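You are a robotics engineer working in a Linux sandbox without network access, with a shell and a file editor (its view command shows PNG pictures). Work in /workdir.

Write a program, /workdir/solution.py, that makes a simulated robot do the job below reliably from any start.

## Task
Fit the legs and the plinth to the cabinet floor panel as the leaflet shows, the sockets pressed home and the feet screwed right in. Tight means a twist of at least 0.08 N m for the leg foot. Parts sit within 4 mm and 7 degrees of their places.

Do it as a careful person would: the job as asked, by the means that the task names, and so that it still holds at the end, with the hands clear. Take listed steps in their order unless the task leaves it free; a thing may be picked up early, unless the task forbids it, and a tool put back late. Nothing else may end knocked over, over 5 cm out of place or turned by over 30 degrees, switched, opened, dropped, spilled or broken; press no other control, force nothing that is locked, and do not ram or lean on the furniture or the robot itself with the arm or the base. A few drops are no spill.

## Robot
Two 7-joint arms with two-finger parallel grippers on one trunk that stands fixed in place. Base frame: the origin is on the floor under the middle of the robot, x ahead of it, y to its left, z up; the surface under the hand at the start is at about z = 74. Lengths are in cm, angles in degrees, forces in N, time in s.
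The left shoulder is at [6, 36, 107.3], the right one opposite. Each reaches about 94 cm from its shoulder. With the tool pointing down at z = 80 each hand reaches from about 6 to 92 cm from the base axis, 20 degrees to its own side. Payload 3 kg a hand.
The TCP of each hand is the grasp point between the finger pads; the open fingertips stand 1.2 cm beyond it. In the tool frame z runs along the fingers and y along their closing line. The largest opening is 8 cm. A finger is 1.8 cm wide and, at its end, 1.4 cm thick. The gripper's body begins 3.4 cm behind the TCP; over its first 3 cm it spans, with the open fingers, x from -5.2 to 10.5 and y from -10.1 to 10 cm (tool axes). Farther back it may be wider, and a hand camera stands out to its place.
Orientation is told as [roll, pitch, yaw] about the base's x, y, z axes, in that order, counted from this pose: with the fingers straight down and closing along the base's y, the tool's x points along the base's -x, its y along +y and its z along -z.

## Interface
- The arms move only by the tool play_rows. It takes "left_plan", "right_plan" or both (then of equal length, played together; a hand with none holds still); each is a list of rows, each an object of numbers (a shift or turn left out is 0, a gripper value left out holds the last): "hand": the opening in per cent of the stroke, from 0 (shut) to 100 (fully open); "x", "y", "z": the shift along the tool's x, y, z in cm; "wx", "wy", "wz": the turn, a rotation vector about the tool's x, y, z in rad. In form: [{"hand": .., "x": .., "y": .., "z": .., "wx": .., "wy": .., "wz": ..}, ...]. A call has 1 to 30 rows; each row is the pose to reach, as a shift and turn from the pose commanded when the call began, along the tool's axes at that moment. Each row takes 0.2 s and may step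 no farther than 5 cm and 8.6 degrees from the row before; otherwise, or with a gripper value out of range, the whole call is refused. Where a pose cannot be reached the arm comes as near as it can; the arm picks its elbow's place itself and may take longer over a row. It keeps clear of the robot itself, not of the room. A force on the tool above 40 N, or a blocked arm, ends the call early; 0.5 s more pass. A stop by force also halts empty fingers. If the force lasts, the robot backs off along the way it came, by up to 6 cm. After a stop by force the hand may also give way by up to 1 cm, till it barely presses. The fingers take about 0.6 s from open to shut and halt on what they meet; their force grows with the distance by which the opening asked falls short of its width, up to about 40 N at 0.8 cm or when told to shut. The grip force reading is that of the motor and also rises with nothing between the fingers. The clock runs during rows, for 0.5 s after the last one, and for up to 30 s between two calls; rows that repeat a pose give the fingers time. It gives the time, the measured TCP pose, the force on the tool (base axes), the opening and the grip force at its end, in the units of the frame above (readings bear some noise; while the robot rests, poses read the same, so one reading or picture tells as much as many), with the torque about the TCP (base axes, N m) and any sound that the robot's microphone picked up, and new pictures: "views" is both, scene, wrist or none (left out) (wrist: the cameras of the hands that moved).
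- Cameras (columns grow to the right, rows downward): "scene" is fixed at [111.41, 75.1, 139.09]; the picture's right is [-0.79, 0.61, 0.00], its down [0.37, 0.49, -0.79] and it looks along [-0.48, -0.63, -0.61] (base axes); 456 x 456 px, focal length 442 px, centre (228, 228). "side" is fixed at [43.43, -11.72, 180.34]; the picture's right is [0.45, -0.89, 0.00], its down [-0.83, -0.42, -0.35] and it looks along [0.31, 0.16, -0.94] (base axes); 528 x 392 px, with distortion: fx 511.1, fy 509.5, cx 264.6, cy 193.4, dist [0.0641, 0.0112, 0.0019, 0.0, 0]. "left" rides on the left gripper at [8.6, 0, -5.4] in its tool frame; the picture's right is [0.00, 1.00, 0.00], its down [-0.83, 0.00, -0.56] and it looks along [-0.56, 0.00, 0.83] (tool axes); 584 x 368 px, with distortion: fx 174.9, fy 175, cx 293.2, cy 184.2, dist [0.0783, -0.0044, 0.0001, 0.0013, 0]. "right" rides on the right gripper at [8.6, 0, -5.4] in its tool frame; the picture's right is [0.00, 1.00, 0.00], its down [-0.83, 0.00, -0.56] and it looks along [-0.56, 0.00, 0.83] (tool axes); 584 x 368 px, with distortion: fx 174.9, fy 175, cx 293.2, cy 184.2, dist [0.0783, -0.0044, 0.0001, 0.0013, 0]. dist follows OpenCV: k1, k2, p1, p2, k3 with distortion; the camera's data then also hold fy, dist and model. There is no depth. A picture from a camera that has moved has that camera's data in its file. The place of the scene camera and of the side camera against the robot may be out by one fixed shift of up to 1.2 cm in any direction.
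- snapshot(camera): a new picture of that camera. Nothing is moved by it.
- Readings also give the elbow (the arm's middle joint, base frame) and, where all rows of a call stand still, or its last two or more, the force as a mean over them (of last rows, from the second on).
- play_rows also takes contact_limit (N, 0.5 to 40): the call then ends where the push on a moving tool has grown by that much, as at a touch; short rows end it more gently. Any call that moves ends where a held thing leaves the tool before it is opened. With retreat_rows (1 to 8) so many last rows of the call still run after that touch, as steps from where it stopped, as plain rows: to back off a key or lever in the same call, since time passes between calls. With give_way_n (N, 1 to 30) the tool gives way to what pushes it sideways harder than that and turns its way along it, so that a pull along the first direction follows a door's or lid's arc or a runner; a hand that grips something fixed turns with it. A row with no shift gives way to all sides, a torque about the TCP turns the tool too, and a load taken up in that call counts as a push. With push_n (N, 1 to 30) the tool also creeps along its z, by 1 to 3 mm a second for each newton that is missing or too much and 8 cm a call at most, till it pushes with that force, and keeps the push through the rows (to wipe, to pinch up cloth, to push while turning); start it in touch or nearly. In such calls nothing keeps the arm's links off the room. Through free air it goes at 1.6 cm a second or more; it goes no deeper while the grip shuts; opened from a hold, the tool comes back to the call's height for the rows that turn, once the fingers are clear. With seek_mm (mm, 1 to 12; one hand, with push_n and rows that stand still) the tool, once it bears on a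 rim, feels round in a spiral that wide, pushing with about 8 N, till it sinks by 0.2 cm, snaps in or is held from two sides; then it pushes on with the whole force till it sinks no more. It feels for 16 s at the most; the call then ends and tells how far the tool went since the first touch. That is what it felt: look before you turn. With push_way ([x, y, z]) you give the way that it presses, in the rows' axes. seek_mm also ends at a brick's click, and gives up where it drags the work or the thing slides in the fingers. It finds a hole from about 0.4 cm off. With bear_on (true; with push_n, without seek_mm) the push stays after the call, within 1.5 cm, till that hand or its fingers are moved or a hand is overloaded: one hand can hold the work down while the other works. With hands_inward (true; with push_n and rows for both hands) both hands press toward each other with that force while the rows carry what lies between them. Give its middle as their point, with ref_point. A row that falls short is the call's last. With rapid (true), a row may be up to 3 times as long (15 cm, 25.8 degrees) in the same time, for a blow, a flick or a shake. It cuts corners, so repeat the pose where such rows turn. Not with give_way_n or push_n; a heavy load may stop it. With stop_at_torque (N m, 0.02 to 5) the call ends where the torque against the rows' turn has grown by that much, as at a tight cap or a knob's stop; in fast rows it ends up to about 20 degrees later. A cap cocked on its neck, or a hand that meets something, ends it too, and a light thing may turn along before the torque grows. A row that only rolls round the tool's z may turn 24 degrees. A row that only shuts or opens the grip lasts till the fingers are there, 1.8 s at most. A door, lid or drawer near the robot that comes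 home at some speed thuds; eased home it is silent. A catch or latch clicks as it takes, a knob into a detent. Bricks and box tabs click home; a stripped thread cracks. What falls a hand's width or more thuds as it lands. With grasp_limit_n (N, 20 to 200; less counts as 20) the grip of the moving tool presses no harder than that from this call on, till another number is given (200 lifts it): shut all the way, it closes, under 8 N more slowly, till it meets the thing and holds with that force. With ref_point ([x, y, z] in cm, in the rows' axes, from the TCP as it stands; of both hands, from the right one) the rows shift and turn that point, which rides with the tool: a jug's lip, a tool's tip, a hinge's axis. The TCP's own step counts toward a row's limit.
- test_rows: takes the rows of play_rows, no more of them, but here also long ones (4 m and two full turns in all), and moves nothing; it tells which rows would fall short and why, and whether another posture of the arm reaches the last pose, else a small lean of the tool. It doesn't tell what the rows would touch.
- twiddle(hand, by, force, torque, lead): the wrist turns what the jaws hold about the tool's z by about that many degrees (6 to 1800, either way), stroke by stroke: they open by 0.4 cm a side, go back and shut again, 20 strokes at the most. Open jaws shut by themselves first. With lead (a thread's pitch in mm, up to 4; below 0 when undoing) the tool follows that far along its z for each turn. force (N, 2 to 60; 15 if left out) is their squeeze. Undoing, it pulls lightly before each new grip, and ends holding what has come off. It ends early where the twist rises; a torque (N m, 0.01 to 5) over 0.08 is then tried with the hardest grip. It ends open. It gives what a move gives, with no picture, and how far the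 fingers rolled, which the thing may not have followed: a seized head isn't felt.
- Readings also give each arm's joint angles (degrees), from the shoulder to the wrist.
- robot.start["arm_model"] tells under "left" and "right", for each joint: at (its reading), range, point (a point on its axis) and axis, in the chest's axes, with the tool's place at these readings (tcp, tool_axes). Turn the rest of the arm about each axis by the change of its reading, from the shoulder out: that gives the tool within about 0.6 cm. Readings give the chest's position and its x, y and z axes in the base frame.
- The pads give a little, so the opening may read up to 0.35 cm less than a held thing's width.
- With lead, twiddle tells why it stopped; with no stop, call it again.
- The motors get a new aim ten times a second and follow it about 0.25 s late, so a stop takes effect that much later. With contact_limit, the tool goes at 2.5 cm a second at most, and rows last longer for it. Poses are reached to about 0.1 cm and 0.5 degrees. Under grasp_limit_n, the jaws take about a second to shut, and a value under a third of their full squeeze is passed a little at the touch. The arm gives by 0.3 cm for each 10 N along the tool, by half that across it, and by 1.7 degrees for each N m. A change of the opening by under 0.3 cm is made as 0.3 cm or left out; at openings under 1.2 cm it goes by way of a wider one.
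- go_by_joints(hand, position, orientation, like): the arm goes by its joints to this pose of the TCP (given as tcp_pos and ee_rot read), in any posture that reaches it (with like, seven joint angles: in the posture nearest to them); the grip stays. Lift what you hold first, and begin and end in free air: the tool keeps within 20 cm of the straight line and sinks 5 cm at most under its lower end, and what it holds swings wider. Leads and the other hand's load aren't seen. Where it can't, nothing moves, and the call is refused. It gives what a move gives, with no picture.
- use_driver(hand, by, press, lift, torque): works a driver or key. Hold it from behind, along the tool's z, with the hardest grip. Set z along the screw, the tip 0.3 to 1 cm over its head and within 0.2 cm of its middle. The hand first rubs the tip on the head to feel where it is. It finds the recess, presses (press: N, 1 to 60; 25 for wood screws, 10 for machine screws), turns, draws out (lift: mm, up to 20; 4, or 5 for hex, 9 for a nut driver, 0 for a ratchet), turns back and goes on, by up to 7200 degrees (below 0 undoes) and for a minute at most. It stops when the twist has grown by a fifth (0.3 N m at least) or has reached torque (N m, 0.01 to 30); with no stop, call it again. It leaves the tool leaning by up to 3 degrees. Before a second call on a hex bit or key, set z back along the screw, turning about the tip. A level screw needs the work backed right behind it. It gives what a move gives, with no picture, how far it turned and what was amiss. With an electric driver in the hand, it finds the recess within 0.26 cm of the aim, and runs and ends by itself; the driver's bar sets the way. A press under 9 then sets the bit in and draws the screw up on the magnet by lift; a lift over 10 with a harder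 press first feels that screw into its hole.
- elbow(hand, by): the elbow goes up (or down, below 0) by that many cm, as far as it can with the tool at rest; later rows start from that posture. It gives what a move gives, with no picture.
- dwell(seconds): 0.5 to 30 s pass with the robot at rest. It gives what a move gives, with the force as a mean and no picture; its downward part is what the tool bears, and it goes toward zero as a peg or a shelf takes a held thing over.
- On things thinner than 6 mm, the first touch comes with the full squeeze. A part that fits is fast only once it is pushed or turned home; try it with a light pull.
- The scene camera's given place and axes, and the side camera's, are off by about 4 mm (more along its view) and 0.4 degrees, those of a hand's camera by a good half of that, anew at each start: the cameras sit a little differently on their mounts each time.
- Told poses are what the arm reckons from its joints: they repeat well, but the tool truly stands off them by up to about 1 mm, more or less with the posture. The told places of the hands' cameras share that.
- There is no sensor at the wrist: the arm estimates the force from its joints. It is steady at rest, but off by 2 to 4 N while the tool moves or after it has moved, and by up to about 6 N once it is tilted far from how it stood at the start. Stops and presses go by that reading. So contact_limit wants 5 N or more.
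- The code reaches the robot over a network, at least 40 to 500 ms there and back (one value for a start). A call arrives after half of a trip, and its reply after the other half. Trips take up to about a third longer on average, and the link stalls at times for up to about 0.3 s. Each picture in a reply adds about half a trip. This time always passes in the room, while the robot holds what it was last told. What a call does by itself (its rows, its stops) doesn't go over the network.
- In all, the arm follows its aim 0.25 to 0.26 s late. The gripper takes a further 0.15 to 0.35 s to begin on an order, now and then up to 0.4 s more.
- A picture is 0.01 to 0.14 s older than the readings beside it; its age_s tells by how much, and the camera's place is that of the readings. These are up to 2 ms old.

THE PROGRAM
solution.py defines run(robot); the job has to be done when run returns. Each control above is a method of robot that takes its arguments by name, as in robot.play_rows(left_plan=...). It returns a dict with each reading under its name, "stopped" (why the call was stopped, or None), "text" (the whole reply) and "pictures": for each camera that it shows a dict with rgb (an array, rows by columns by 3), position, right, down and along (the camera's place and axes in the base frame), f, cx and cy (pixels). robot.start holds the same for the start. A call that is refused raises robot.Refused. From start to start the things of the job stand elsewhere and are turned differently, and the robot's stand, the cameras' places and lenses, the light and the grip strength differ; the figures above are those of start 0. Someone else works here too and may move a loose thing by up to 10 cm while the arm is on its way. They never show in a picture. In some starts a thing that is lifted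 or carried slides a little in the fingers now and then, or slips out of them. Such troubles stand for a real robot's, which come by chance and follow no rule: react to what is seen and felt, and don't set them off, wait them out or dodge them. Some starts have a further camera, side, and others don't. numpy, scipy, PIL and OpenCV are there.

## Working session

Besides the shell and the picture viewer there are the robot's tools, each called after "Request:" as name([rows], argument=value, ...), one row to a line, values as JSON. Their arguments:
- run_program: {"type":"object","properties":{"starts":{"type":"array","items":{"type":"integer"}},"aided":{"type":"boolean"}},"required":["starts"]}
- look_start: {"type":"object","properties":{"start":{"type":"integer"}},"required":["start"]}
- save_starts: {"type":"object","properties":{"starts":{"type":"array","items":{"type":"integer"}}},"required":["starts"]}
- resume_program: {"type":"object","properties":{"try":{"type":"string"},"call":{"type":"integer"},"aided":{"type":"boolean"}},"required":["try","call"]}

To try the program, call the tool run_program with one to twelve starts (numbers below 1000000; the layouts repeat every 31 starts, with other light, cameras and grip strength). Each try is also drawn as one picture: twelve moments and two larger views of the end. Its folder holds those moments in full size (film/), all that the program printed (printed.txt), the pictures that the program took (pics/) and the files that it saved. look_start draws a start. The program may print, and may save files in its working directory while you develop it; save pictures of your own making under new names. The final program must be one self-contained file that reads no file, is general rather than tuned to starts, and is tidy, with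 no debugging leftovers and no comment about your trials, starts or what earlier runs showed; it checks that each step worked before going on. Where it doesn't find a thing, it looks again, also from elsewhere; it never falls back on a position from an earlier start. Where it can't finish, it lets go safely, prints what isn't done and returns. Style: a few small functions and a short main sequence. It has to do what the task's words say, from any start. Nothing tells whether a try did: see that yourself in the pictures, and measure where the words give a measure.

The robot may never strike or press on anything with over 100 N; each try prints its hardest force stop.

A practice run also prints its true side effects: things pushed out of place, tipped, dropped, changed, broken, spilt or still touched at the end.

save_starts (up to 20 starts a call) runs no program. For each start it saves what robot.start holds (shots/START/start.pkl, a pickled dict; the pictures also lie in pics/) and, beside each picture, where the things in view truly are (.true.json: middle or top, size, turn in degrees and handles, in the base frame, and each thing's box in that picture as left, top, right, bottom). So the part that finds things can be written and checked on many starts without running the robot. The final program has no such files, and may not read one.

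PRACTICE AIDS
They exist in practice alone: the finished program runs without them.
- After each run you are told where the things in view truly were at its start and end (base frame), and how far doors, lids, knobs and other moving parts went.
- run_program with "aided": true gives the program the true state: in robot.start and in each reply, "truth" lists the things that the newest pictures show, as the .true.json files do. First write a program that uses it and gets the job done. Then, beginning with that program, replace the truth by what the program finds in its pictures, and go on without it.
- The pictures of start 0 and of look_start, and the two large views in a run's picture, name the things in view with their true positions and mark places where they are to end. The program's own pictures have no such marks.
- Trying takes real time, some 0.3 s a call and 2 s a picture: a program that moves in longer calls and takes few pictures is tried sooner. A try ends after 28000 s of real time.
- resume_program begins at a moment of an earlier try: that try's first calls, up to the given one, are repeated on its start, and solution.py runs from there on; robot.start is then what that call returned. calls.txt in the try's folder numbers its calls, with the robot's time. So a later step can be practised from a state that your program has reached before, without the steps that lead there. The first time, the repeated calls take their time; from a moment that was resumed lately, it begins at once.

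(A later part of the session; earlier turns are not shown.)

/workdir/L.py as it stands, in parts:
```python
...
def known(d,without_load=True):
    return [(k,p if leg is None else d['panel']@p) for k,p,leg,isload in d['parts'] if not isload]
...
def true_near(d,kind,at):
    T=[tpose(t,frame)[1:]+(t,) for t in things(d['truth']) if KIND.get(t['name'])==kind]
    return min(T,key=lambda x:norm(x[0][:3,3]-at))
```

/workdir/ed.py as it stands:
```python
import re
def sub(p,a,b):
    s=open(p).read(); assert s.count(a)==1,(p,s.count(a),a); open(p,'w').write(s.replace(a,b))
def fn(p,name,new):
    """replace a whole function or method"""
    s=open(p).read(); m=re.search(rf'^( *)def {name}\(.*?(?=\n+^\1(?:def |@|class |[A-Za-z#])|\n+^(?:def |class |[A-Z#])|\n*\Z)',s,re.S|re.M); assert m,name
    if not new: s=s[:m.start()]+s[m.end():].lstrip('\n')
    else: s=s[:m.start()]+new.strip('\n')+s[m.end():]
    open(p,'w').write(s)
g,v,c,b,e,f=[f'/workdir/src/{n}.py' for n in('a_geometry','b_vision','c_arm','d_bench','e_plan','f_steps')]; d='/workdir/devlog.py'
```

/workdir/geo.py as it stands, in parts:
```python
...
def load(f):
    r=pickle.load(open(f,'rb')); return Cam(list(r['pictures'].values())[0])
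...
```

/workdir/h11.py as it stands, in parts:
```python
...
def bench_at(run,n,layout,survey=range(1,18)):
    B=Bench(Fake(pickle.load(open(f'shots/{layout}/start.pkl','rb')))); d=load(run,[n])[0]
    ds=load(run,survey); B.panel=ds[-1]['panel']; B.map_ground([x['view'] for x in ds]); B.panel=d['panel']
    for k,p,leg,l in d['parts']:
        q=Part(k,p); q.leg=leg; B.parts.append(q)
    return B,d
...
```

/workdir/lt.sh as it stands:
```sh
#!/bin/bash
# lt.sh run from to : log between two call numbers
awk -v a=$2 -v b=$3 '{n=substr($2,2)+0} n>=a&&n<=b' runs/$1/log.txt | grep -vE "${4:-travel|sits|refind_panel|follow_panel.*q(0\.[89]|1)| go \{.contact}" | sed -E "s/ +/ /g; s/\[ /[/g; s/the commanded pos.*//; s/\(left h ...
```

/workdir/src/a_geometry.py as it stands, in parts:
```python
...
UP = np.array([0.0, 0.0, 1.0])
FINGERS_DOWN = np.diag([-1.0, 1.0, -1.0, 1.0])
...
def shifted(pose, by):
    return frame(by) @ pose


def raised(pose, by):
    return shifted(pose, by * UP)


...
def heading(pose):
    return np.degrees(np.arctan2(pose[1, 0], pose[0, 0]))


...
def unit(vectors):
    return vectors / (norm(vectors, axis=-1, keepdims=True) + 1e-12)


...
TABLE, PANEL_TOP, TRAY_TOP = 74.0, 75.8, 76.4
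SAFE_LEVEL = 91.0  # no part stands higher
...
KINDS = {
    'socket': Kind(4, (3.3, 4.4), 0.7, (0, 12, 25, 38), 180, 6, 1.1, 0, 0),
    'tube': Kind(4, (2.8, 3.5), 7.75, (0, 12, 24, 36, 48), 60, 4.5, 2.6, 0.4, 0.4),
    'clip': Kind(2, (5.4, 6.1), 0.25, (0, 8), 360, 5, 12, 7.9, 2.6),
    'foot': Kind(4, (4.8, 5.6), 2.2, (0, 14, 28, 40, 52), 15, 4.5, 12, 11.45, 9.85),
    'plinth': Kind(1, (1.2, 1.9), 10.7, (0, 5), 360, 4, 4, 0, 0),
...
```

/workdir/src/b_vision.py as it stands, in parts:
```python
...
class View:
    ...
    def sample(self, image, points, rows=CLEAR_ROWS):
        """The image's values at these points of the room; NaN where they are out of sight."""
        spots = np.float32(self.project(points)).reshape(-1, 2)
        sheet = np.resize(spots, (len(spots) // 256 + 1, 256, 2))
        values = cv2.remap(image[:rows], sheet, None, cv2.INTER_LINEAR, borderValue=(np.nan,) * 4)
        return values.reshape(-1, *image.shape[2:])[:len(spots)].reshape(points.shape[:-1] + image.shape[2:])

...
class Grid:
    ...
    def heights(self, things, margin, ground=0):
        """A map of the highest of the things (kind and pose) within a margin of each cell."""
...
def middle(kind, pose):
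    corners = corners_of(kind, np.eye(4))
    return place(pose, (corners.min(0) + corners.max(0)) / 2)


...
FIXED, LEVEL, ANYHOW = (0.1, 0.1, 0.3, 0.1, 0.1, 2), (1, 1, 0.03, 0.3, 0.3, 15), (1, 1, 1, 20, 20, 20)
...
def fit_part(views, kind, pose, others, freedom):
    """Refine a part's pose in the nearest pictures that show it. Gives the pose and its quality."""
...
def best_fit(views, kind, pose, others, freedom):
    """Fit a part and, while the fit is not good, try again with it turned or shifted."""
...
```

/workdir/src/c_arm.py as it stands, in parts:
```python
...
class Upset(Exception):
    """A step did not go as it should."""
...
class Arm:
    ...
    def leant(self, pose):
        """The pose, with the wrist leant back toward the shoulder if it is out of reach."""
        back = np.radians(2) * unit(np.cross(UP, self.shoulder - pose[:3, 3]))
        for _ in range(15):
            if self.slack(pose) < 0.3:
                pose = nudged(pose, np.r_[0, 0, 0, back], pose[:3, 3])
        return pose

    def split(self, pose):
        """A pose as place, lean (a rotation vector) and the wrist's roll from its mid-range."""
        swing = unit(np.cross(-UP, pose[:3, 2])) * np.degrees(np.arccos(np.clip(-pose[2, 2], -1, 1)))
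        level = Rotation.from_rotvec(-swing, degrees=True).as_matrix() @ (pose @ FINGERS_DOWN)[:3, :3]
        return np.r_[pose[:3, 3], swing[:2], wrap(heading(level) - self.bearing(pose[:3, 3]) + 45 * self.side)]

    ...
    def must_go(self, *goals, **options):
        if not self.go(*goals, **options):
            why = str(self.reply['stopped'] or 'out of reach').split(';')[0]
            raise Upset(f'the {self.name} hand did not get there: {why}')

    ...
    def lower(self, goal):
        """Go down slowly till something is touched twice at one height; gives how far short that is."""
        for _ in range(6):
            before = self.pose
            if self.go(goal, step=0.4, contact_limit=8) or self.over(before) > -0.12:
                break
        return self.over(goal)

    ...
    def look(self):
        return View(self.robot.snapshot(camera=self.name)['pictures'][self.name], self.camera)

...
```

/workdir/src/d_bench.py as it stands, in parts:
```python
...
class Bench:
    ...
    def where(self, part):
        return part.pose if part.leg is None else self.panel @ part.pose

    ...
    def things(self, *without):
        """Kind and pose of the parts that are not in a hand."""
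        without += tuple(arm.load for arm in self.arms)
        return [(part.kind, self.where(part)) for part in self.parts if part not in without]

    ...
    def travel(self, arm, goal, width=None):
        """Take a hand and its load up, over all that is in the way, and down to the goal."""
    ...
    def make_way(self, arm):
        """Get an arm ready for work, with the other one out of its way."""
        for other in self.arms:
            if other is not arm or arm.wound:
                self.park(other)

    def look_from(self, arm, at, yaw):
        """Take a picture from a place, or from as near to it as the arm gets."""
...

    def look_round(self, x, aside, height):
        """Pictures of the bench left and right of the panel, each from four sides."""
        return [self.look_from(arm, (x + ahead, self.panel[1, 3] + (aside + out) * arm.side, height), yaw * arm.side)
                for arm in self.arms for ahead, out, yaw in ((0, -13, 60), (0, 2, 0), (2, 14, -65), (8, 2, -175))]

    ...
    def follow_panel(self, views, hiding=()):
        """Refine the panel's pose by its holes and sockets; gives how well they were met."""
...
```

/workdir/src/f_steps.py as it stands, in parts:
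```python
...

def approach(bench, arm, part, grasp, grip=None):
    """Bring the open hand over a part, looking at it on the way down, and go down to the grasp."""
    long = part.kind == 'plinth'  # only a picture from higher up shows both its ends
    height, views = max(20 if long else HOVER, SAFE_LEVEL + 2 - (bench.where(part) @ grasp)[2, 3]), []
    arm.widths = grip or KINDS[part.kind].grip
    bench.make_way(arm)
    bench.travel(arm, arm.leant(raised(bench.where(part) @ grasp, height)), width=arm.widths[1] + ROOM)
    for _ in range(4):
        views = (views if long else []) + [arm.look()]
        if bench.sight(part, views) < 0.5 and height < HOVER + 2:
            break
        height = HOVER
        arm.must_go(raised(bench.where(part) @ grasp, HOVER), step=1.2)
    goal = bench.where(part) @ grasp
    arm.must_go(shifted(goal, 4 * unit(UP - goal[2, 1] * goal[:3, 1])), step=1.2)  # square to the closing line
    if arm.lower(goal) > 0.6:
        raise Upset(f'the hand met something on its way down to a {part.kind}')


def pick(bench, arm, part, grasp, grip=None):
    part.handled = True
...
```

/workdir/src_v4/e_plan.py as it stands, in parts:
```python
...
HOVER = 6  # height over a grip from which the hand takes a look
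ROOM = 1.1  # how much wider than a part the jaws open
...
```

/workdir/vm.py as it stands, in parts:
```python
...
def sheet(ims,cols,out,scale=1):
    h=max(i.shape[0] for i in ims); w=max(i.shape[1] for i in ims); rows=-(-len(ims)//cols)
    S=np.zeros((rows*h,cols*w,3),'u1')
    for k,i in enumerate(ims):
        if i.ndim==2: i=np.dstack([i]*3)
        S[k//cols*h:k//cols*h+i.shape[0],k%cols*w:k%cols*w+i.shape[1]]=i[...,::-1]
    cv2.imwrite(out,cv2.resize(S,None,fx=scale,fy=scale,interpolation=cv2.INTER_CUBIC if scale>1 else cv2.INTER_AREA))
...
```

```bash
cd /workdir && cat h33.py h30.py xe.py L.py; cat h15.py
```

```text
"""first check_load of each tube, with variants"""
from L import *
import re
S=open('src/f_steps.py').read(); S=S[S.index('def check_load'):S.index('def line_up')]
V={'now':S,'nolat':S.replace("if quality < 0.7:","if quality < 0.7 and kind != 'tube':")}
V['y.07']=V['nolat'].replace("(0.06, 0.03, 0.3,","(0.06, 0.07, 0.3,")
V['x.15']=V['y.07'].replace("(0.06, 0.07, 0.3,","(0.15, 0.07, 0.15,")
F={}
for k,s in V.items(): exec(s); F[k]=check_load
R={k:[] for k in V}; R['nominal']=[]
for r in sorted(glob.glob('runs/02[4789]*')):
    run=r[5:]; t=open(r+'/log.txt').read(); ns=[int(m[1]) for seg in t.split('next_move tube')[1:] if (m:=re.search(r'check_load v(\d+) tube',seg))]
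    for d in load(run,set(ns)):
        B=Bench.__new__(Bench); B.panel=d['panel']; B.parts=[]; arm=Arm.__new__(Arm); B.arms=[arm]
        for k,p,leg,l in d['parts']:
            q=Part(k,p); q.leg=leg; B.parts.append(q)
            if l: arm.load=q
        T,tt=true_near(d,'tube',(d['pose']@d['held'])[:3,3])
        for k in R:
            arm.pose,arm.held,arm.width=d['pose'],d['held'],d['width']; q=F[k](B,arm,d['view']) if k in F else 0
            e=place(arm.pose@arm.held,np.array(MID['tube'],float))-tt['centre']; R[k].append([np.hypot(*e[:2]),abs(e[2]),abs(wrap(heading(arm.pose@arm.held)-heading(T),60)),q])
for k,a in R.items(): a=np.array(a); print(k,len(a),'mean',a.mean(0),'p90',np.percentile(a,90,axis=0),'max',a.max(0),'q<.7:',(a[:,3]<.7).sum())
"""per-move statistics: h30.py kind [runs pattern]"""
import re,glob,collections,sys,numpy as np
kind=sys.argv[1]; C=collections.defaultdict(list)
for f in sorted(glob.glob('runs/'+(sys.argv[2] if len(sys.argv)>2 else '0[23][4-9]')+'*/log.txt')):
    t=open(f).read()
    for seg in re.split(r'next_move ',t)[1:]:
        if not seg.startswith(kind): continue
        h=re.search(r'leg (\d) (\w+) tilt (\d+) cost (\S+)',seg); w=re.findall(r'check_load v\d+ \w+ q(\S+) w\S+ err\[(.*?)\] yaw(\S+) lean([\d.]+)',seg)
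        if not w: continue
        s=re.findall(r'sight v\d+ moved \S+ err\[(.*?)\]',seg[:seg.index('grip {}')]); e=np.array(w[0][1].split(),float); s=np.array(s[-1].split(),float)
        seg=seg[:seg.index('inspect True')+12] if 'inspect True' in seg else seg
        C[h[2],int(h[3])].append((np.hypot(*s[:2]),np.hypot(*e[:2]),abs(e[2]),abs(float(w[0][2])),float(w[0][0]),float(w[0][3]),seg.count('stop_at_torque')+seg.count('feel_way'),len(w)>1,'inspect True' not in seg))
print('hand tilt n | sight xy, load xy, z, yaw, q, lean, sweeps, again, failed (mean / max)')
for k in sorted(C): a=np.array(C[k],float); print(k,len(a),a.mean(0).round(2),a.max(0).round(2)[:4])


# ---- dev: let sockets go during the carry, then recover with the normal program; sockets only
_rng=None; _drops=[3]; _line_up=line_up
for _k in ('tube','clip','foot','plinth'): LEAFLET.pop(_k)
def line_up(bench,arm,leg):
    global _rng
    _rng=_rng or np.random.default_rng(int(abs(bench.panel[0,3])*1000))
    if _drops[0] and arm.load.pose[2,2]>.999 and arm.load.pose[2,3]>76.3:
        _drops[0]-=1; kind=arm.load.kind
        turn=seat_rater(bench,arm,kind,leg)(inv(arm.held))[1]
        goal=arm.leant(raised(bench.panel@seat(kind,leg,0)@frame(yaw=turn)@inv(arm.held),KINDS[kind].entry+KINDS[kind].hover))
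        real=arm.play; st={'n':0}
        def play(poses,width=None,**o):
            rows=arm.rows(poses,0); st['n']+=1
            if st['n']==1:
                k=int(_rng.integers(0,max(len(poses)-1,1))); _log('drop',k,len(poses),poses[k][:3,3])
                for r in rows[arm.name+'_plan'][k:k+4]: r['hand']=(arm.width+1)/.08
            arm.note(arm.robot.play_rows(**rows)); return True
        arm.play=play; bench.travel(arm,goal); del arm.play; arm.grip(0)
    return _line_up(bench,arm,leg)
"""load pictures logged by devlog"""
from dev import *
exec(src('a','b','c','d','e','f'))
def load(run,nums=None):
    fs=sorted(glob.glob(f'/workdir/runs/{run}/v*_*.pkl')); last={}
    out=[]
    for f in fs:
        n=int(f.split('/')[-1][1:4]); d=pickle.load(open(f,'rb')); last[d['hand']]=(d['mount'],d['white'])
        if nums is None or n in nums:
            d=rd(f); d['n']=n; out.append(d)
    cams={}
    for h,(m,w) in last.items(): cams[h]=Camera(); cams[h].mount=m; cams[h].white=w
    for d in out: d['view']=View(d['pic'],cams[d['hand']])
    return out
def known(d,without_load=True):
    return [(k,p if leg is None else d['panel']@p) for k,p,leg,isload in d['parts'] if not isload]
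def fingers(d): return [('finger', d['pose'] @ frame(yaw=yaw) @ frame((0, d['width'] / 2, 0))) for yaw in (0, 180)]
def true_near(d,kind,at):
    T=[tpose(t,frame)[1:]+(t,) for t in things(d['truth']) if KIND.get(t['name'])==kind]
    return min(T,key=lambda x:norm(x[0][:3,3]-at))
"""planning rehearsal on random fallen poses"""
from h11 import *
import multiprocessing as mp
def job(a):
    run,n,lay,kind,seed,count=a
    B,d=bench_at(run,n,lay); rng=np.random.default_rng(seed); out=[]
    legs=[l for l in LEAFLET[kind] if not B.fitted(kind,l)]
    for p in [p for p in B.parts if p.kind==kind and p.leg is None]: B.parts.remove(p)
    H=B.heights(0); H3=B.heights(3.2)
    while len(out)<count:
        at=B.panel[:3,3]+(rng.uniform(-12,12),rng.uniform(-35,35),0); c=B.MAP.cells(at[None])
        if H3[c][0]>H[c][0]+.1: continue
        pitch,spin={'socket':[(30,0),(25,90),(118,0),(122,90),(180,0)],'foot':[(55,0),(180,0)],'tube':[(90,0),(90,20)],'clip':[(0,0),(25,90)]}[kind][len(out)%{'socket':5}.get(kind,2)]
        q=Part(kind,frame(at*(1,1,0),rng.uniform(0,360))@resting(kind,H[c][0],pitch,spin)); B.parts.append(q)
        t0=time.time(); m=next_move(B,kind,legs[0],legs[1:]); r=f'{kind} {pitch},{spin} at{at[:2].round()} yaw{heading(q.pose):.0f} '
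        if m.cost<np.inf: r+=f'direct {m.cost:.1f} pick {lean(q.pose@m.grasp):.0f} seat {lean(m.grasp):.0f}'
        else:
            try:
                arm,part,grasp,grip,pose=turning_move(B,kind); r+=f'turn pick {lean(q.pose@grasp):.0f} land {lean(pose@grasp):.0f} over {np.degrees(np.arccos(pose[2,2])):.0f} askew {np.degrees(np.arcsin(abs(grasp[2,1]))):.0f} w{grip[1]} y{pose[1,3]:.0f}'
            except Upset: r+='NONE'
        out.append(r+f' {time.time()-t0:.0f}s'); B.parts.remove(q)
    return '\n'.join(out)
if __name__=='__main__':
    B,d=bench_at('024_start12',80,12); t0=time.time(); m=next_move(B,'foot',3,()); print(m.cost,lean(m.grasp),time.time()-t0)
    with mp.Pool(2) as p:
        for r in p.imap(job,[('024_start12',24,12,'socket',1,15),('024_start12',80,12,'foot',2,6),('024_start12',46,12,'tube',3,6),('024_start12',57,12,'clip',4,4)]): print(r,flush=True)
```

```bash
cd /workdir && cp -r src src_v5 && grep -n "next_move tube" runs/029_start337/log.txt runs/029_start340/log.txt | cut -c1-170; ./lt.sh 029_start340 150 260 | head -70
```

```text
runs/029_start337/log.txt:86:457s #201 next_move tube [ 84.66 -29.35  74.38] -> leg 0 right tilt 24 cost 3.0
runs/029_start337/log.txt:171:757s #333 next_move tube [ 84.49 -11.36  74.37] -> leg 0 right tilt 24 cost 3.3
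runs/029_start337/log.txt:186:818s #359 next_move tube [ 84.6  -23.35  74.37] -> leg 1 right tilt 0 cost 0.6
runs/029_start337/log.txt:206:861s #387 next_move tube [ 84.57 -17.34  74.37] -> leg 2 right tilt 12 cost 0.7
runs/029_start340/log.txt:72:275s #153 next_move tube [ 82.94 -29.52  74.38] -> leg 0 right tilt 24 cost 4.3
runs/029_start340/log.txt:154:547s #287 next_move tube [ 82.92 -23.58  74.38] -> leg 0 right tilt 24 cost 4.1
runs/029_start340/log.txt:247:840s #432 next_move tube [ 82.86 -23.75  74.66] -> leg 2 right tilt 0 cost 2.0
runs/029_start340/log.txt:270:902s #459 next_move tube [57.46 18.55 76.2 ] -> leg 0 left tilt 0 cost 0.0
runs/029_start340/log.txt:284:937s #480 next_move tube [ 82.96 -17.53  74.38] -> leg 1 right tilt 0 cost 0.1
runs/029_start340/log.txt:302:977s #507 next_move tube [ 82.97 -11.5   74.38] -> leg 2 right tilt 12 cost 0.7
#151 grip {} [74.71, 0.82, 77.82] F [0.4, -0.5, -0.1] w 5.48 
#153 inspect True socket 1 socket[74.8 0.8 76.6]y90t0
#153 next_move tube [82.94 -29.52 74.38] -> leg 0 right tilt 24 cost 4.3
#157 sight v38 moved 0.43 err[0.2 0.32 -0.02] yaw18.4 lean0.1/0
#159 sight v39 moved 0.20 err[0.38 0.38 -0.02] yaw18.2 lean0.1/0
#162 grip {} [83.37, -29.15, 83.57] F [-0.8, 1.9, 1.2] w 3.12 
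#165 follow_panel v40 q0.00 err[0.15 0.09 0. ] yaw0.2 lean0.0/0
#169 follow_panel v42 q0.73 err[-0.06 0.07 0. ] yaw0.2 lean0.0/0
#171 check_load v43 tube q0.59 w3.12 err[0.5 0.3 -0.25] yaw8.1 lean16.0/16
#175 sink h2.19 off[0.05 0.05]
#176 press {p6, 0.15} [74.74, 18.67, 87.59] F [-2.7, -0.6, 5.6] w 3.12 
#177 sink h2.18 off[0.11 0.05]
#178 press {p6, 0.15} [74.84, 18.5, 87.59] F [-0.1, -0.7, 5.1] w 3.12 
#179 sink h2.18 off[0.09 -0.08]
#180 press {p6, 0.15} [74.71, 18.59, 87.57] F [0.4, 3.6, 4.8] w 3.12 {'right hand out of reach, approached as far as the arm can': 'row
#181 sink h2.16 off[-0.03 -0.02]
#182 press {p6, 0.15} [74.71, 18.34, 87.57] F [0.5, -1.4, 0.2] w 3.12 row 9 : the torque grew by the 
#184 sink h2.17 off[-0.02 -0.27]
#185 press {p6, 0.15} [74.84, 18.28, 87.58] F [0.2, -0.5, 6.1] w 3.12 
#186 press {p12} [74.84, 18.31, 87.57] F [0.4, -1.0, 12.2] w 3.12 
#191 follow_panel v44 q0.00 err[-0.01 0.12 0. ] yaw0.0 lean0.0/0
#195 follow_panel v46 q0.74 err[-0.06 0.03 0. ] yaw0.1 lean0.0/0
#197 check_load v47 tube q0.80 w3.12 err[0.53 0.48 -0.34] yaw8.3 lean15.9/14
#197 follow_panel v47 q0.63 err[-0.04 0.07 0. ] yaw0.0 lean0.0/0
#201 sink h2.06 off[0. 0.03]
#202 press {p6, 0.15} [74.78, 18.59, 87.56] F [-1.0, -1.1, 5.2] w 3.12 
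#203 sink h2.05 off[0.04 0.02]
#204 press {p6, 0.15} [74.92, 18.5, 87.54] F [2.1, -1.4, 4.6] w 3.12 
#205 sink h2.03 off[0.14 -0. ]
#206 press {p6, 0.15} [74.71, 18.51, 87.56] F [1.4, 0.7, 4.0] w 3.12 {'right hand out of reach, approached as far as the arm can': 'row
#207 sink h2.06 off[-0.05 -0.04]
#208 press {p6, 0.15} [74.73, 18.34, 87.55] F [0.2, -1.1, 6.9] w 3.12 
#209 sink h2.05 off[0.02 -0.2 ]
#210 press {p6, 0.15} [74.61, 18.3, 87.55] F [1.2, -0.9, 4.2] w 3.12 {'right hand out of reach, approached as far as the arm can': 'row
#211 press {p12} [74.63, 18.32, 87.54] F [0.3, -2.3, 12.1] w 3.12 
#216 follow_panel v48 q0.00 err[-0.04 0.07 0. ] yaw0.0 lean0.0/0
#220 follow_panel v50 q0.75 err[-0.04 0.09 0. ] yaw0.1 lean0.0/0
#222 check_load v51 tube q0.70 w3.12 err[0.57 0.52 -0.51] yaw6.6 lean16.0/13
#222 follow_panel v51 q0.32 err[-0.04 0.09 0. ] yaw0.1 lean0.0/0
#226 follow_panel v53 q0.76 err[-0.05 0.01 0. ] yaw-0.0 lean0.0/0
#228 check_load v54 tube q0.72 w3.12 err[0.53 0.5 -0.51] yaw-6.4 lean15.9/13
#228 follow_panel v54 q0.32 err[-0.05 0.01 0. ] yaw-0.0 lean0.0/0
#232 follow_panel v56 q0.74 err[-0.04 -0. 0. ] yaw0.1 lean0.0/0
#234 check_load v57 tube q0.65 w3.12 err[0.4 0.48 -0.5 ] yaw3.7 lean15.7/13
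#234 follow_panel v57 q0.49 err[-0.04 -0. 0. ] yaw0.1 lean0.0/0
#238 follow_panel v59 q0.74 err[0.01 0.05 0. ] yaw0.2 lean0.0/0
#240 check_load v60 tube q0.84 w3.12 err[0.53 0.48 -0.49] yaw3.0 lean15.8/13
#240 follow_panel v60 q0.38 err[0.01 0.05 0. ] yaw0.2 lean0.0/0
#244 follow_panel v62 q0.76 err[-0.03 0.02 0. ] yaw0.1 lean0.0/0
#244 UPSET a tube could not be lined up with its place line_up
#249 grip {} [83.55, -29.37, 85.57] F [1.2, 1.0, 0.0] w 4.52 
#251 grip {} [83.45, -29.28, 90.51] F [2.3, -1.2, -0.7] w 5.92 
```

```bash
cd /workdir && ls runs/029_start340/ | grep -v "^v0[0-9][0-9]_" | head; grep -E "UPSET|search" runs/029_start340/log.txt | cut -c1-260 | tail -12; ls runs/029_start340/film | head -20
```

```text
calls.txt
film
film.png
log.txt
pics
printed.txt
solution.py
truth.txt
v100_look_from.pkl
v101_look_from.pkl
1257s #653 search v171 missing 0 foot[ 73.4 -25.4  76.1] foot[ 73.5 -15.4  76.1] foot[ 64.3 -33.4  75.7] foot[ 64.4 -15.4  76.1] clip[77.7 32.4 77.1] plinth[68.5 47.5 83.6] clip[76.6 41.3 77.1] tube[ 83.1 -36.7  76.9]L102
1257s #653 UPSET no tube was found that a hand can bring to its place turning_move
1310s #679 search v181 missing 0 foot[ 73.4 -25.4  76.1] foot[ 73.5 -15.4  76.1] foot[ 64.3 -33.4  75.7] foot[ 64.4 -15.4  76.1] clip[77.7 32.4 77.1] plinth[68.5 47.5 83.6] clip[76.6 41.3 77.1] tube[ 83.1 -36.7  76.9]L102
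1310s #679 UPSET no tube was found that a hand can bring to its place turning_move
1362s #705 search v191 missing 0 foot[ 73.4 -25.4  76.1] foot[ 73.5 -15.4  76.1] foot[ 64.3 -33.4  75.7] foot[ 64.4 -15.4  76.1] clip[77.7 32.4 77.1] plinth[68.5 47.5 83.6] clip[76.6 41.3 77.1] tube[ 83.1 -36.7  76.9]L102
1362s #705 UPSET no tube was found that a hand can bring to its place turning_move
1415s #731 search v201 missing 0 foot[ 73.4 -25.4  76.1] foot[ 73.5 -15.4  76.1] foot[ 64.3 -33.4  75.7] foot[ 64.4 -15.4  76.1] clip[77.7 32.4 77.1] plinth[68.5 47.5 83.6] clip[76.6 41.3 77.1] tube[ 83.1 -36.7  76.9]L102
1415s #731 UPSET no tube was found that a hand can bring to its place turning_move
1468s #757 search v211 missing 0 foot[ 73.4 -25.4  76.1] foot[ 73.5 -15.4  76.1] foot[ 64.3 -33.4  75.7] foot[ 64.4 -15.4  76.1] clip[77.7 32.4 77.1] plinth[68.5 47.5 83.6] clip[76.6 41.3 77.1] tube[ 83.1 -36.7  76.9]L102
1468s #757 UPSET no tube was found that a hand can bring to its place turning_move
1520s #783 search v221 missing 0 foot[ 73.4 -25.4  76.1] foot[ 73.5 -15.4  76.1] foot[ 64.3 -33.4  75.7] foot[ 64.4 -15.4  76.1] clip[77.7 32.4 77.1] plinth[68.5 47.5 83.6] clip[76.6 41.3 77.1] tube[ 83.1 -36.7  76.9]L102
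1520s #783 UPSET no tube was found that a hand can bring to its place turning_move
00_0s.png
01_38s.png
02_109s.png
03_161s.png
04_224s.png
05_355s.png
06_496s.png
07_781s.png
08_919s.png
09_1075s.png
10_1323s.png
11_1531s.png
```

View /workdir/start0/pics/000_side.png

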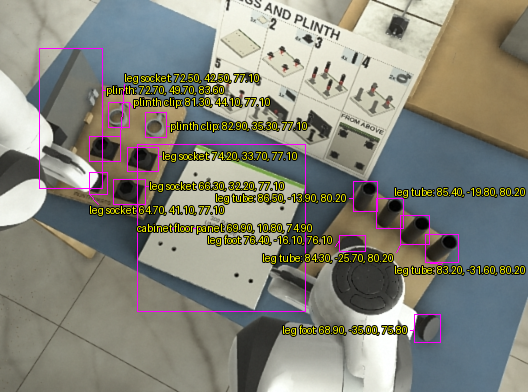

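```bash
cd /workdir && cat > h34.py <<'E'
from h11 import *
ims=[]
for run,n,lay in (('029_start340',200,340%31),('029_start337',60,337%31),('029_start335',30,335%31),('028_start331',45,331%31)):
    B,d=bench_at(run,n,lay); H=B.heights(0)
    V=[x['view'] for x in load(run,range(1,18))]; cells=B.MAP.points[...,0,:]*(1,1,0)+TABLE*UP
    blue=np.array([v.sample(v.blue/(v.light+.4),cells) for v in V]); tab=(blue>.13).sum(0)
    im=np.dstack([np.clip((H-73)*25,0,255)]*3); im[...,2]=np.clip(tab*60,0,255)
    ims.append(cv2.resize(im.astype('u1')[::-1,::-1],None,fx=1.5,fy=1.5,interpolation=0))
sheet(ims,2,'o.png',1)
E
python3 h34.py
```

```text
(no output)
```

View /workdir/o.png

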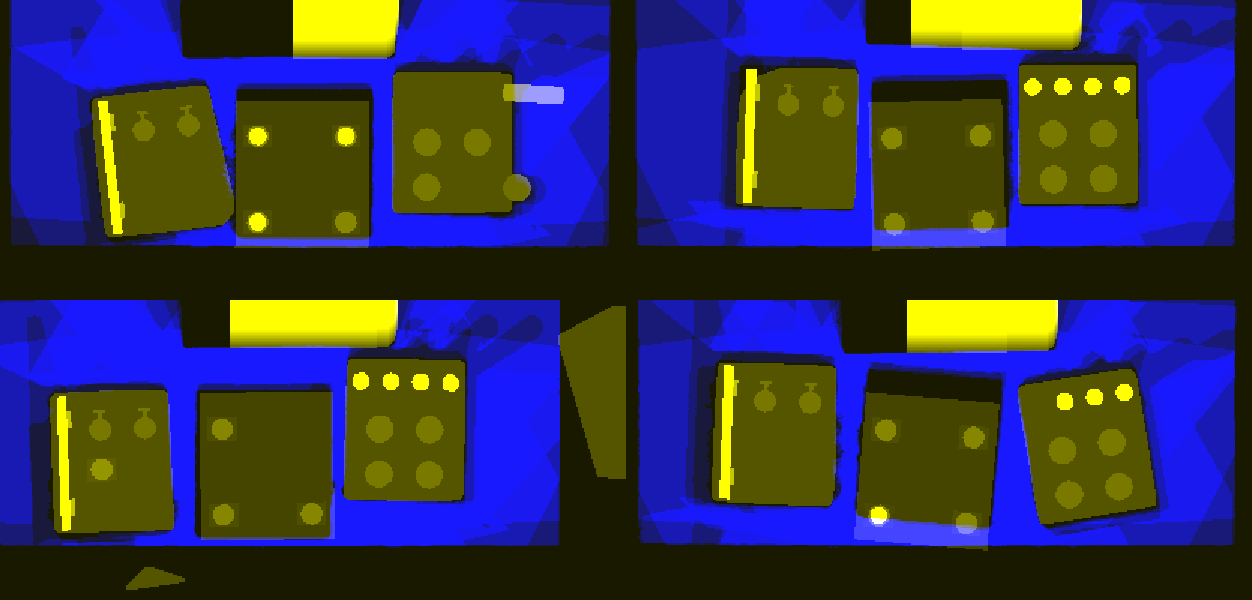

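```bash
cd /workdir && grep -h UPSET runs/02[1-9]*/log.txt | sed -E 's/^[0-9]+s #[0-9]+ //; s/ <-.*//' | sort | uniq -c | sort -rn | head -30; grep -h "sight v" runs/02[4-9]*/log.txt | awk '{print $6}' | sort -rn | head -12 | tr '\n' ' '; python3 h30.py tube
```

```text
     20 UPSET no tube was found that a hand can bring to its place turning_move
     19 UPSET no foot was found that a hand can bring to its place next_move
     16 UPSET the panel was not found again refind_panel
     16 UPSET a socket has slipped out of the jaws check_load
     14 UPSET the left hand was stopped on its way must_go
     13 UPSET a socket is not where it was sight
      9 UPSET no clip was found that a hand can bring to its place next_move
      5 UPSET a socket lay badly and had to be turned over fit_parts
      4 UPSET the right hand was stopped on its way must_go
      2 UPSET a tube did not go into its place put_on
      2 UPSET a clip did not go into its place put_on
      1 UPSET the panel is not where it was sight
      1 UPSET the left hand did not get there: stopped in row 5 (left hand): the held thing left the tool; the commanded pose is now the measured one must_go
      1 UPSET the left hand did not get there: stopped in row 5 (left hand): the held thing left the tool must_go
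      1 UPSET the jaws did not close on a socket as they should pick
      1 UPSET the jaws did not close on a foot as they should pick
      1 UPSET the jaws did not close on a clip as they should pick
      1 UPSET the hand met something on its way down to a socket approach
      1 UPSET the hand met something on its way down to a foot approach
      1 UPSET a tube could not be lined up with its place line_up
      1 UPSET a socket did not go into its place put_on
      1 UPSET a plinth did not go into its place put_on
      1 UPSET a foot is not where it was sight
0.45 0.44 0.43 0.35 0.31 0.31 0.30 0.30 0.30 0.28 0.28 0.27 hand tilt n | sight xy, load xy, z, yaw, q, lean, sweeps, again, failed (mean / max)
('left', 0) 12 [0.12 0.11 0.07 2.9  0.94 0.25 0.33 0.   0.  ] [ 0.22  0.17  0.16 10.5 ]
('left', 24) 3 [0.14 0.11 0.03 5.33 0.77 0.43 1.33 0.   0.  ] [0.21 0.2  0.04 9.  ]
('right', 0) 41 [0.12 0.13 0.08 4.71 0.84 2.86 1.02 0.   0.  ] [ 0.23  0.24  0.62 28.9 ]
('right', 12) 37 [0.16 0.15 0.05 3.7  0.91 1.65 0.86 0.03 0.  ] [0.33 0.32 0.14 9.2 ]
('right', 24) 16 [0.18 0.22 0.13 2.42 0.87 8.64 2.94 0.19 0.19] [0.54 0.72 0.44 8.1 ]
```

```bash
cd /workdir && python3 - <<'E'
from ed import *
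fn(f,'approach','''
def approach(bench, arm, part, grasp, grip=None):
    """Bring the open hand over a part, looking at it on the way down, and go down to the grasp."""
    long = part.kind == 'plinth'  # only a picture from higher up shows both its ends
    height = max(20 if long else HOVER, SAFE_LEVEL + 2 - (bench.where(part) @ grasp)[2, 3])
    arm.widths = grip or KINDS[part.kind].grip
    bench.make_way(arm)
    views = [bench.look_across(arm, part.pose @ grasp)] if (part.kind, part.leg) == ('tube', None) else []
    bench.travel(arm, arm.leant(raised(bench.where(part) @ grasp, height)), width=arm.widths[1] + ROOM)
    for _ in range(4):
        view = arm.look()
        if bench.sight(part, view, views) < 0.5 and height < HOVER + 2:
            break
        views, height = views + [view] * long, HOVER
        arm.must_go(raised(bench.where(part) @ grasp, HOVER), step=1.2)
    goal = bench.where(part) @ grasp
    arm.must_go(shifted(goal, 4 * unit(UP - goal[2, 1] * goal[:3, 1])), step=1.2)  # square to the closing line
    if arm.lower(goal) > 0.6:
        raise Upset(f'the hand met something on its way down to a {part.kind}')
''')
fn(b,'sight','''
    def sight(self, part, view, earlier):
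        """Refine where a part stands; gives how far that is from where it was thought to be."""
        views = [view, *earlier]
        if part.leg is not None and self.follow_panel(views) < 0.4:
            raise Upset('the panel is not where it was')
        before = self.where(part)
        if part.leg is None:
            pose, quality = best_fit(views, part.kind, before, self.things(part), (1, 1, 0.02, 0.1, 0.1, 8))
        else:
            pose, quality = fit_part(views, part.kind, before, self.things(part), FIXED)
        if quality < 0.45 or part.kind == 'tube' and fit_part([view], 'tube', pose, self.things(part), FIXED)[1] < 0.35:
            raise Upset(f'a {part.kind} is not where it was')
        part.pose = pose if part.leg is None else inv(self.panel) @ pose
        return norm((pose - before)[:3, 3])
''')
sub(b,'''    def look_round(self''','''    def look_across(self, arm, pose):
        """A picture of a place of work with the hand turned by a quarter: one picture alone ranges poorly."""
        yaw = heading(pose @ FINGERS_DOWN) - np.copysign(90, arm.split(pose)[5])
        return self.look_from(arm, (*pose[:2, 3], SAFE_LEVEL + 2), yaw)

    def look_round(self''')
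E
cat > h35.py <<'E'
"""quality of the newest view alone for tubes, at the true place and when moved"""
from L import *
R=[]
for r in sorted(glob.glob('runs/02[789]*')):
    run=r[5:]; fs=sorted(glob.glob(r+'/v*_*.pkl')); tags=[f.split('/')[-1][5:-4] for f in fs]
    for d in load(run,[i+1 for i in range(len(fs)-1) if tags[i]=='approach']):
        P=[(k,p if leg is None else d['panel']@p) for k,p,leg,l in d['parts'] if k=='tube' and not l]
        k,p=min(P,key=lambda q:norm((middle(*q)-d['pose'][:3,3])[:2]))
        if norm((middle(k,p)-d['pose'][:3,3])[:2])>1.5 or d['width']>5: continue
        try: T,t=true_near(d,k,p[:3,3])
        except ValueError: continue
        oth=[q for q in known(d) if norm(q[1]-p)>.01]; T=shifted(p,(T-p)[:3,3]*(1,1,0))
        R.append([fit_part([d['view']],k,shifted(T,s),oth,FIXED)[1] for s in ((0,0,0),(1,0,0),(0,1,0),(2,2,0),(-4,0,0),(4,0,0))])
a=np.array(R); print(len(a)); print(np.percentile(a,[0,5,50,95,100],axis=0))
E
python3 h35.py
```

```text
154
[[0.67 0.05 0.06 0.04 0.01 0.02]
 [0.83 0.08 0.09 0.07 0.03 0.04]
 [0.93 0.14 0.18 0.16 0.09 0.09]
 [1.   0.44 0.26 0.43 0.17 0.21]
 [1.   0.54 0.45 0.48 0.22 0.36]]
```

```bash
cd /workdir && grep -h "next_move \(tube\|foot\)" runs/02[4-9]*/log.txt | sed -E 's/.*next_move (\w+) .*leg ([0-9]) (\w+) tilt ([0-9]+) cost (.*)/\1 leg\2 \3 t\4 \5/' | awk '{k=$1" "$2" "$3" "$4; n[k]++; s[k]=s[k]" "$5} END{for(k in n) print k, n[k], s[k]}' | sort | cut -c1-150; python3 h30.py foot
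```

```text
foot leg0 left t0 18  0.0 0.0 0.0 0.3 0.0 0.0 0.0 0.0 0.0 0.0 0.0 0.3 0.0 0.0 0.0 0.0 0.0 0.0
foot leg0 left t14 2  1.0 1.0
foot leg0 right t28 2  4.5 3.9
foot leg1 left t0 1  0.0
foot leg1 left t14 1  1.0
foot leg1 right t0 11  0.0 0.0 0.0 0.0 0.0 0.0 0.0 0.6 0.0 0.0 0.0
foot leg1 right t14 9  1.2 1.0 1.0 1.0 1.0 1.0 1.0 1.0 1.0
foot leg2 left t0 1  0.9
foot leg2 left t14 1  1.0
foot leg2 right t0 16  0.0 0.1 0.0 0.0 0.3 0.0 0.0 0.0 0.0 0.0 0.0 0.0 0.0 0.0 0.8 0.0
foot leg2 right t14 4  1.0 1.2 1.2 1.0
foot leg3 right t0 6  0.0 0.3 0.0 0.0 0.0 0.0
foot leg3 right t14 7  1.2 1.3 1.3 1.3 1.2 1.2 1.3
foot leg3 right t28 8  4.1 4.1 4.1 8.1 4.0 4.1 4.1 4.1
foot leg3 right t40 1  5.9
tube leg0 left t0 12  0.0 0.0 0.0 0.0 0.0 0.0 0.0 0.0 0.0 0.0 0.0 0.0
tube leg0 left t24 3  3.4 5.0 4.0
tube leg0 right t24 12  3.0 3.0 4.0 3.1 4.0 3.0 4.0 3.0 3.3 3.8 4.3 4.1
tube leg1 right t0 15  0.1 0.1 2.1 0.0 0.1 0.4 0.1 0.1 0.1 0.3 0.1 0.1 0.6 0.0 0.1
tube leg1 right t12 9  0.8 0.8 0.7 0.8 0.7 0.7 0.8 0.8 0.8
tube leg1 right t24 1  2.9
tube leg2 right t0 21  2.0 0.0 0.0 2.1 0.8 2.0 0.1 0.1 0.0 0.2 0.0 2.1 0.5 2.1 0.1 2.1 0.3 0.2 0.5 0.0 2.0
tube leg2 right t12 11  0.8 0.7 2.8 1.0 0.7 0.8 2.8 1.7 0.7 0.8 0.7
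tube leg2 right t24 1  3.0
tube leg3 right t0 5  0.9 2.0 0.8 0.0 2.4
tube leg3 right t12 17  0.7 0.7 1.7 0.7 0.7 0.7 0.7 0.7 0.7 0.7 0.7 0.7 0.7 0.7 0.9 0.7 1.8
tube leg3 right t24 2  3.0 3.4
hand tilt n | sight xy, load xy, z, yaw, q, lean, sweeps, again, failed (mean / max)
('left', 0) 20 [0.1  0.1  0.05 0.   0.76 0.21 0.   0.   0.  ] [0.16 0.34 0.22 0.  ]
('left', 14) 4 [0.13 0.14 0.06 0.   0.72 0.3  0.   0.   0.  ] [0.2  0.21 0.09 0.  ]
('right', 0) 33 [0.08 0.1  0.06 0.   0.74 0.24 0.06 0.06 0.  ] [0.16 0.34 0.39 0.  ]
('right', 14) 18 [0.07 0.14 0.1  0.   0.68 0.24 0.17 0.06 0.  ] [0.15 0.57 0.38 0.  ]
('right', 28) 10 [0.17 0.1  0.07 0.   0.7  0.27 0.   0.   0.  ] [0.38 0.23 0.19 0.  ]
```

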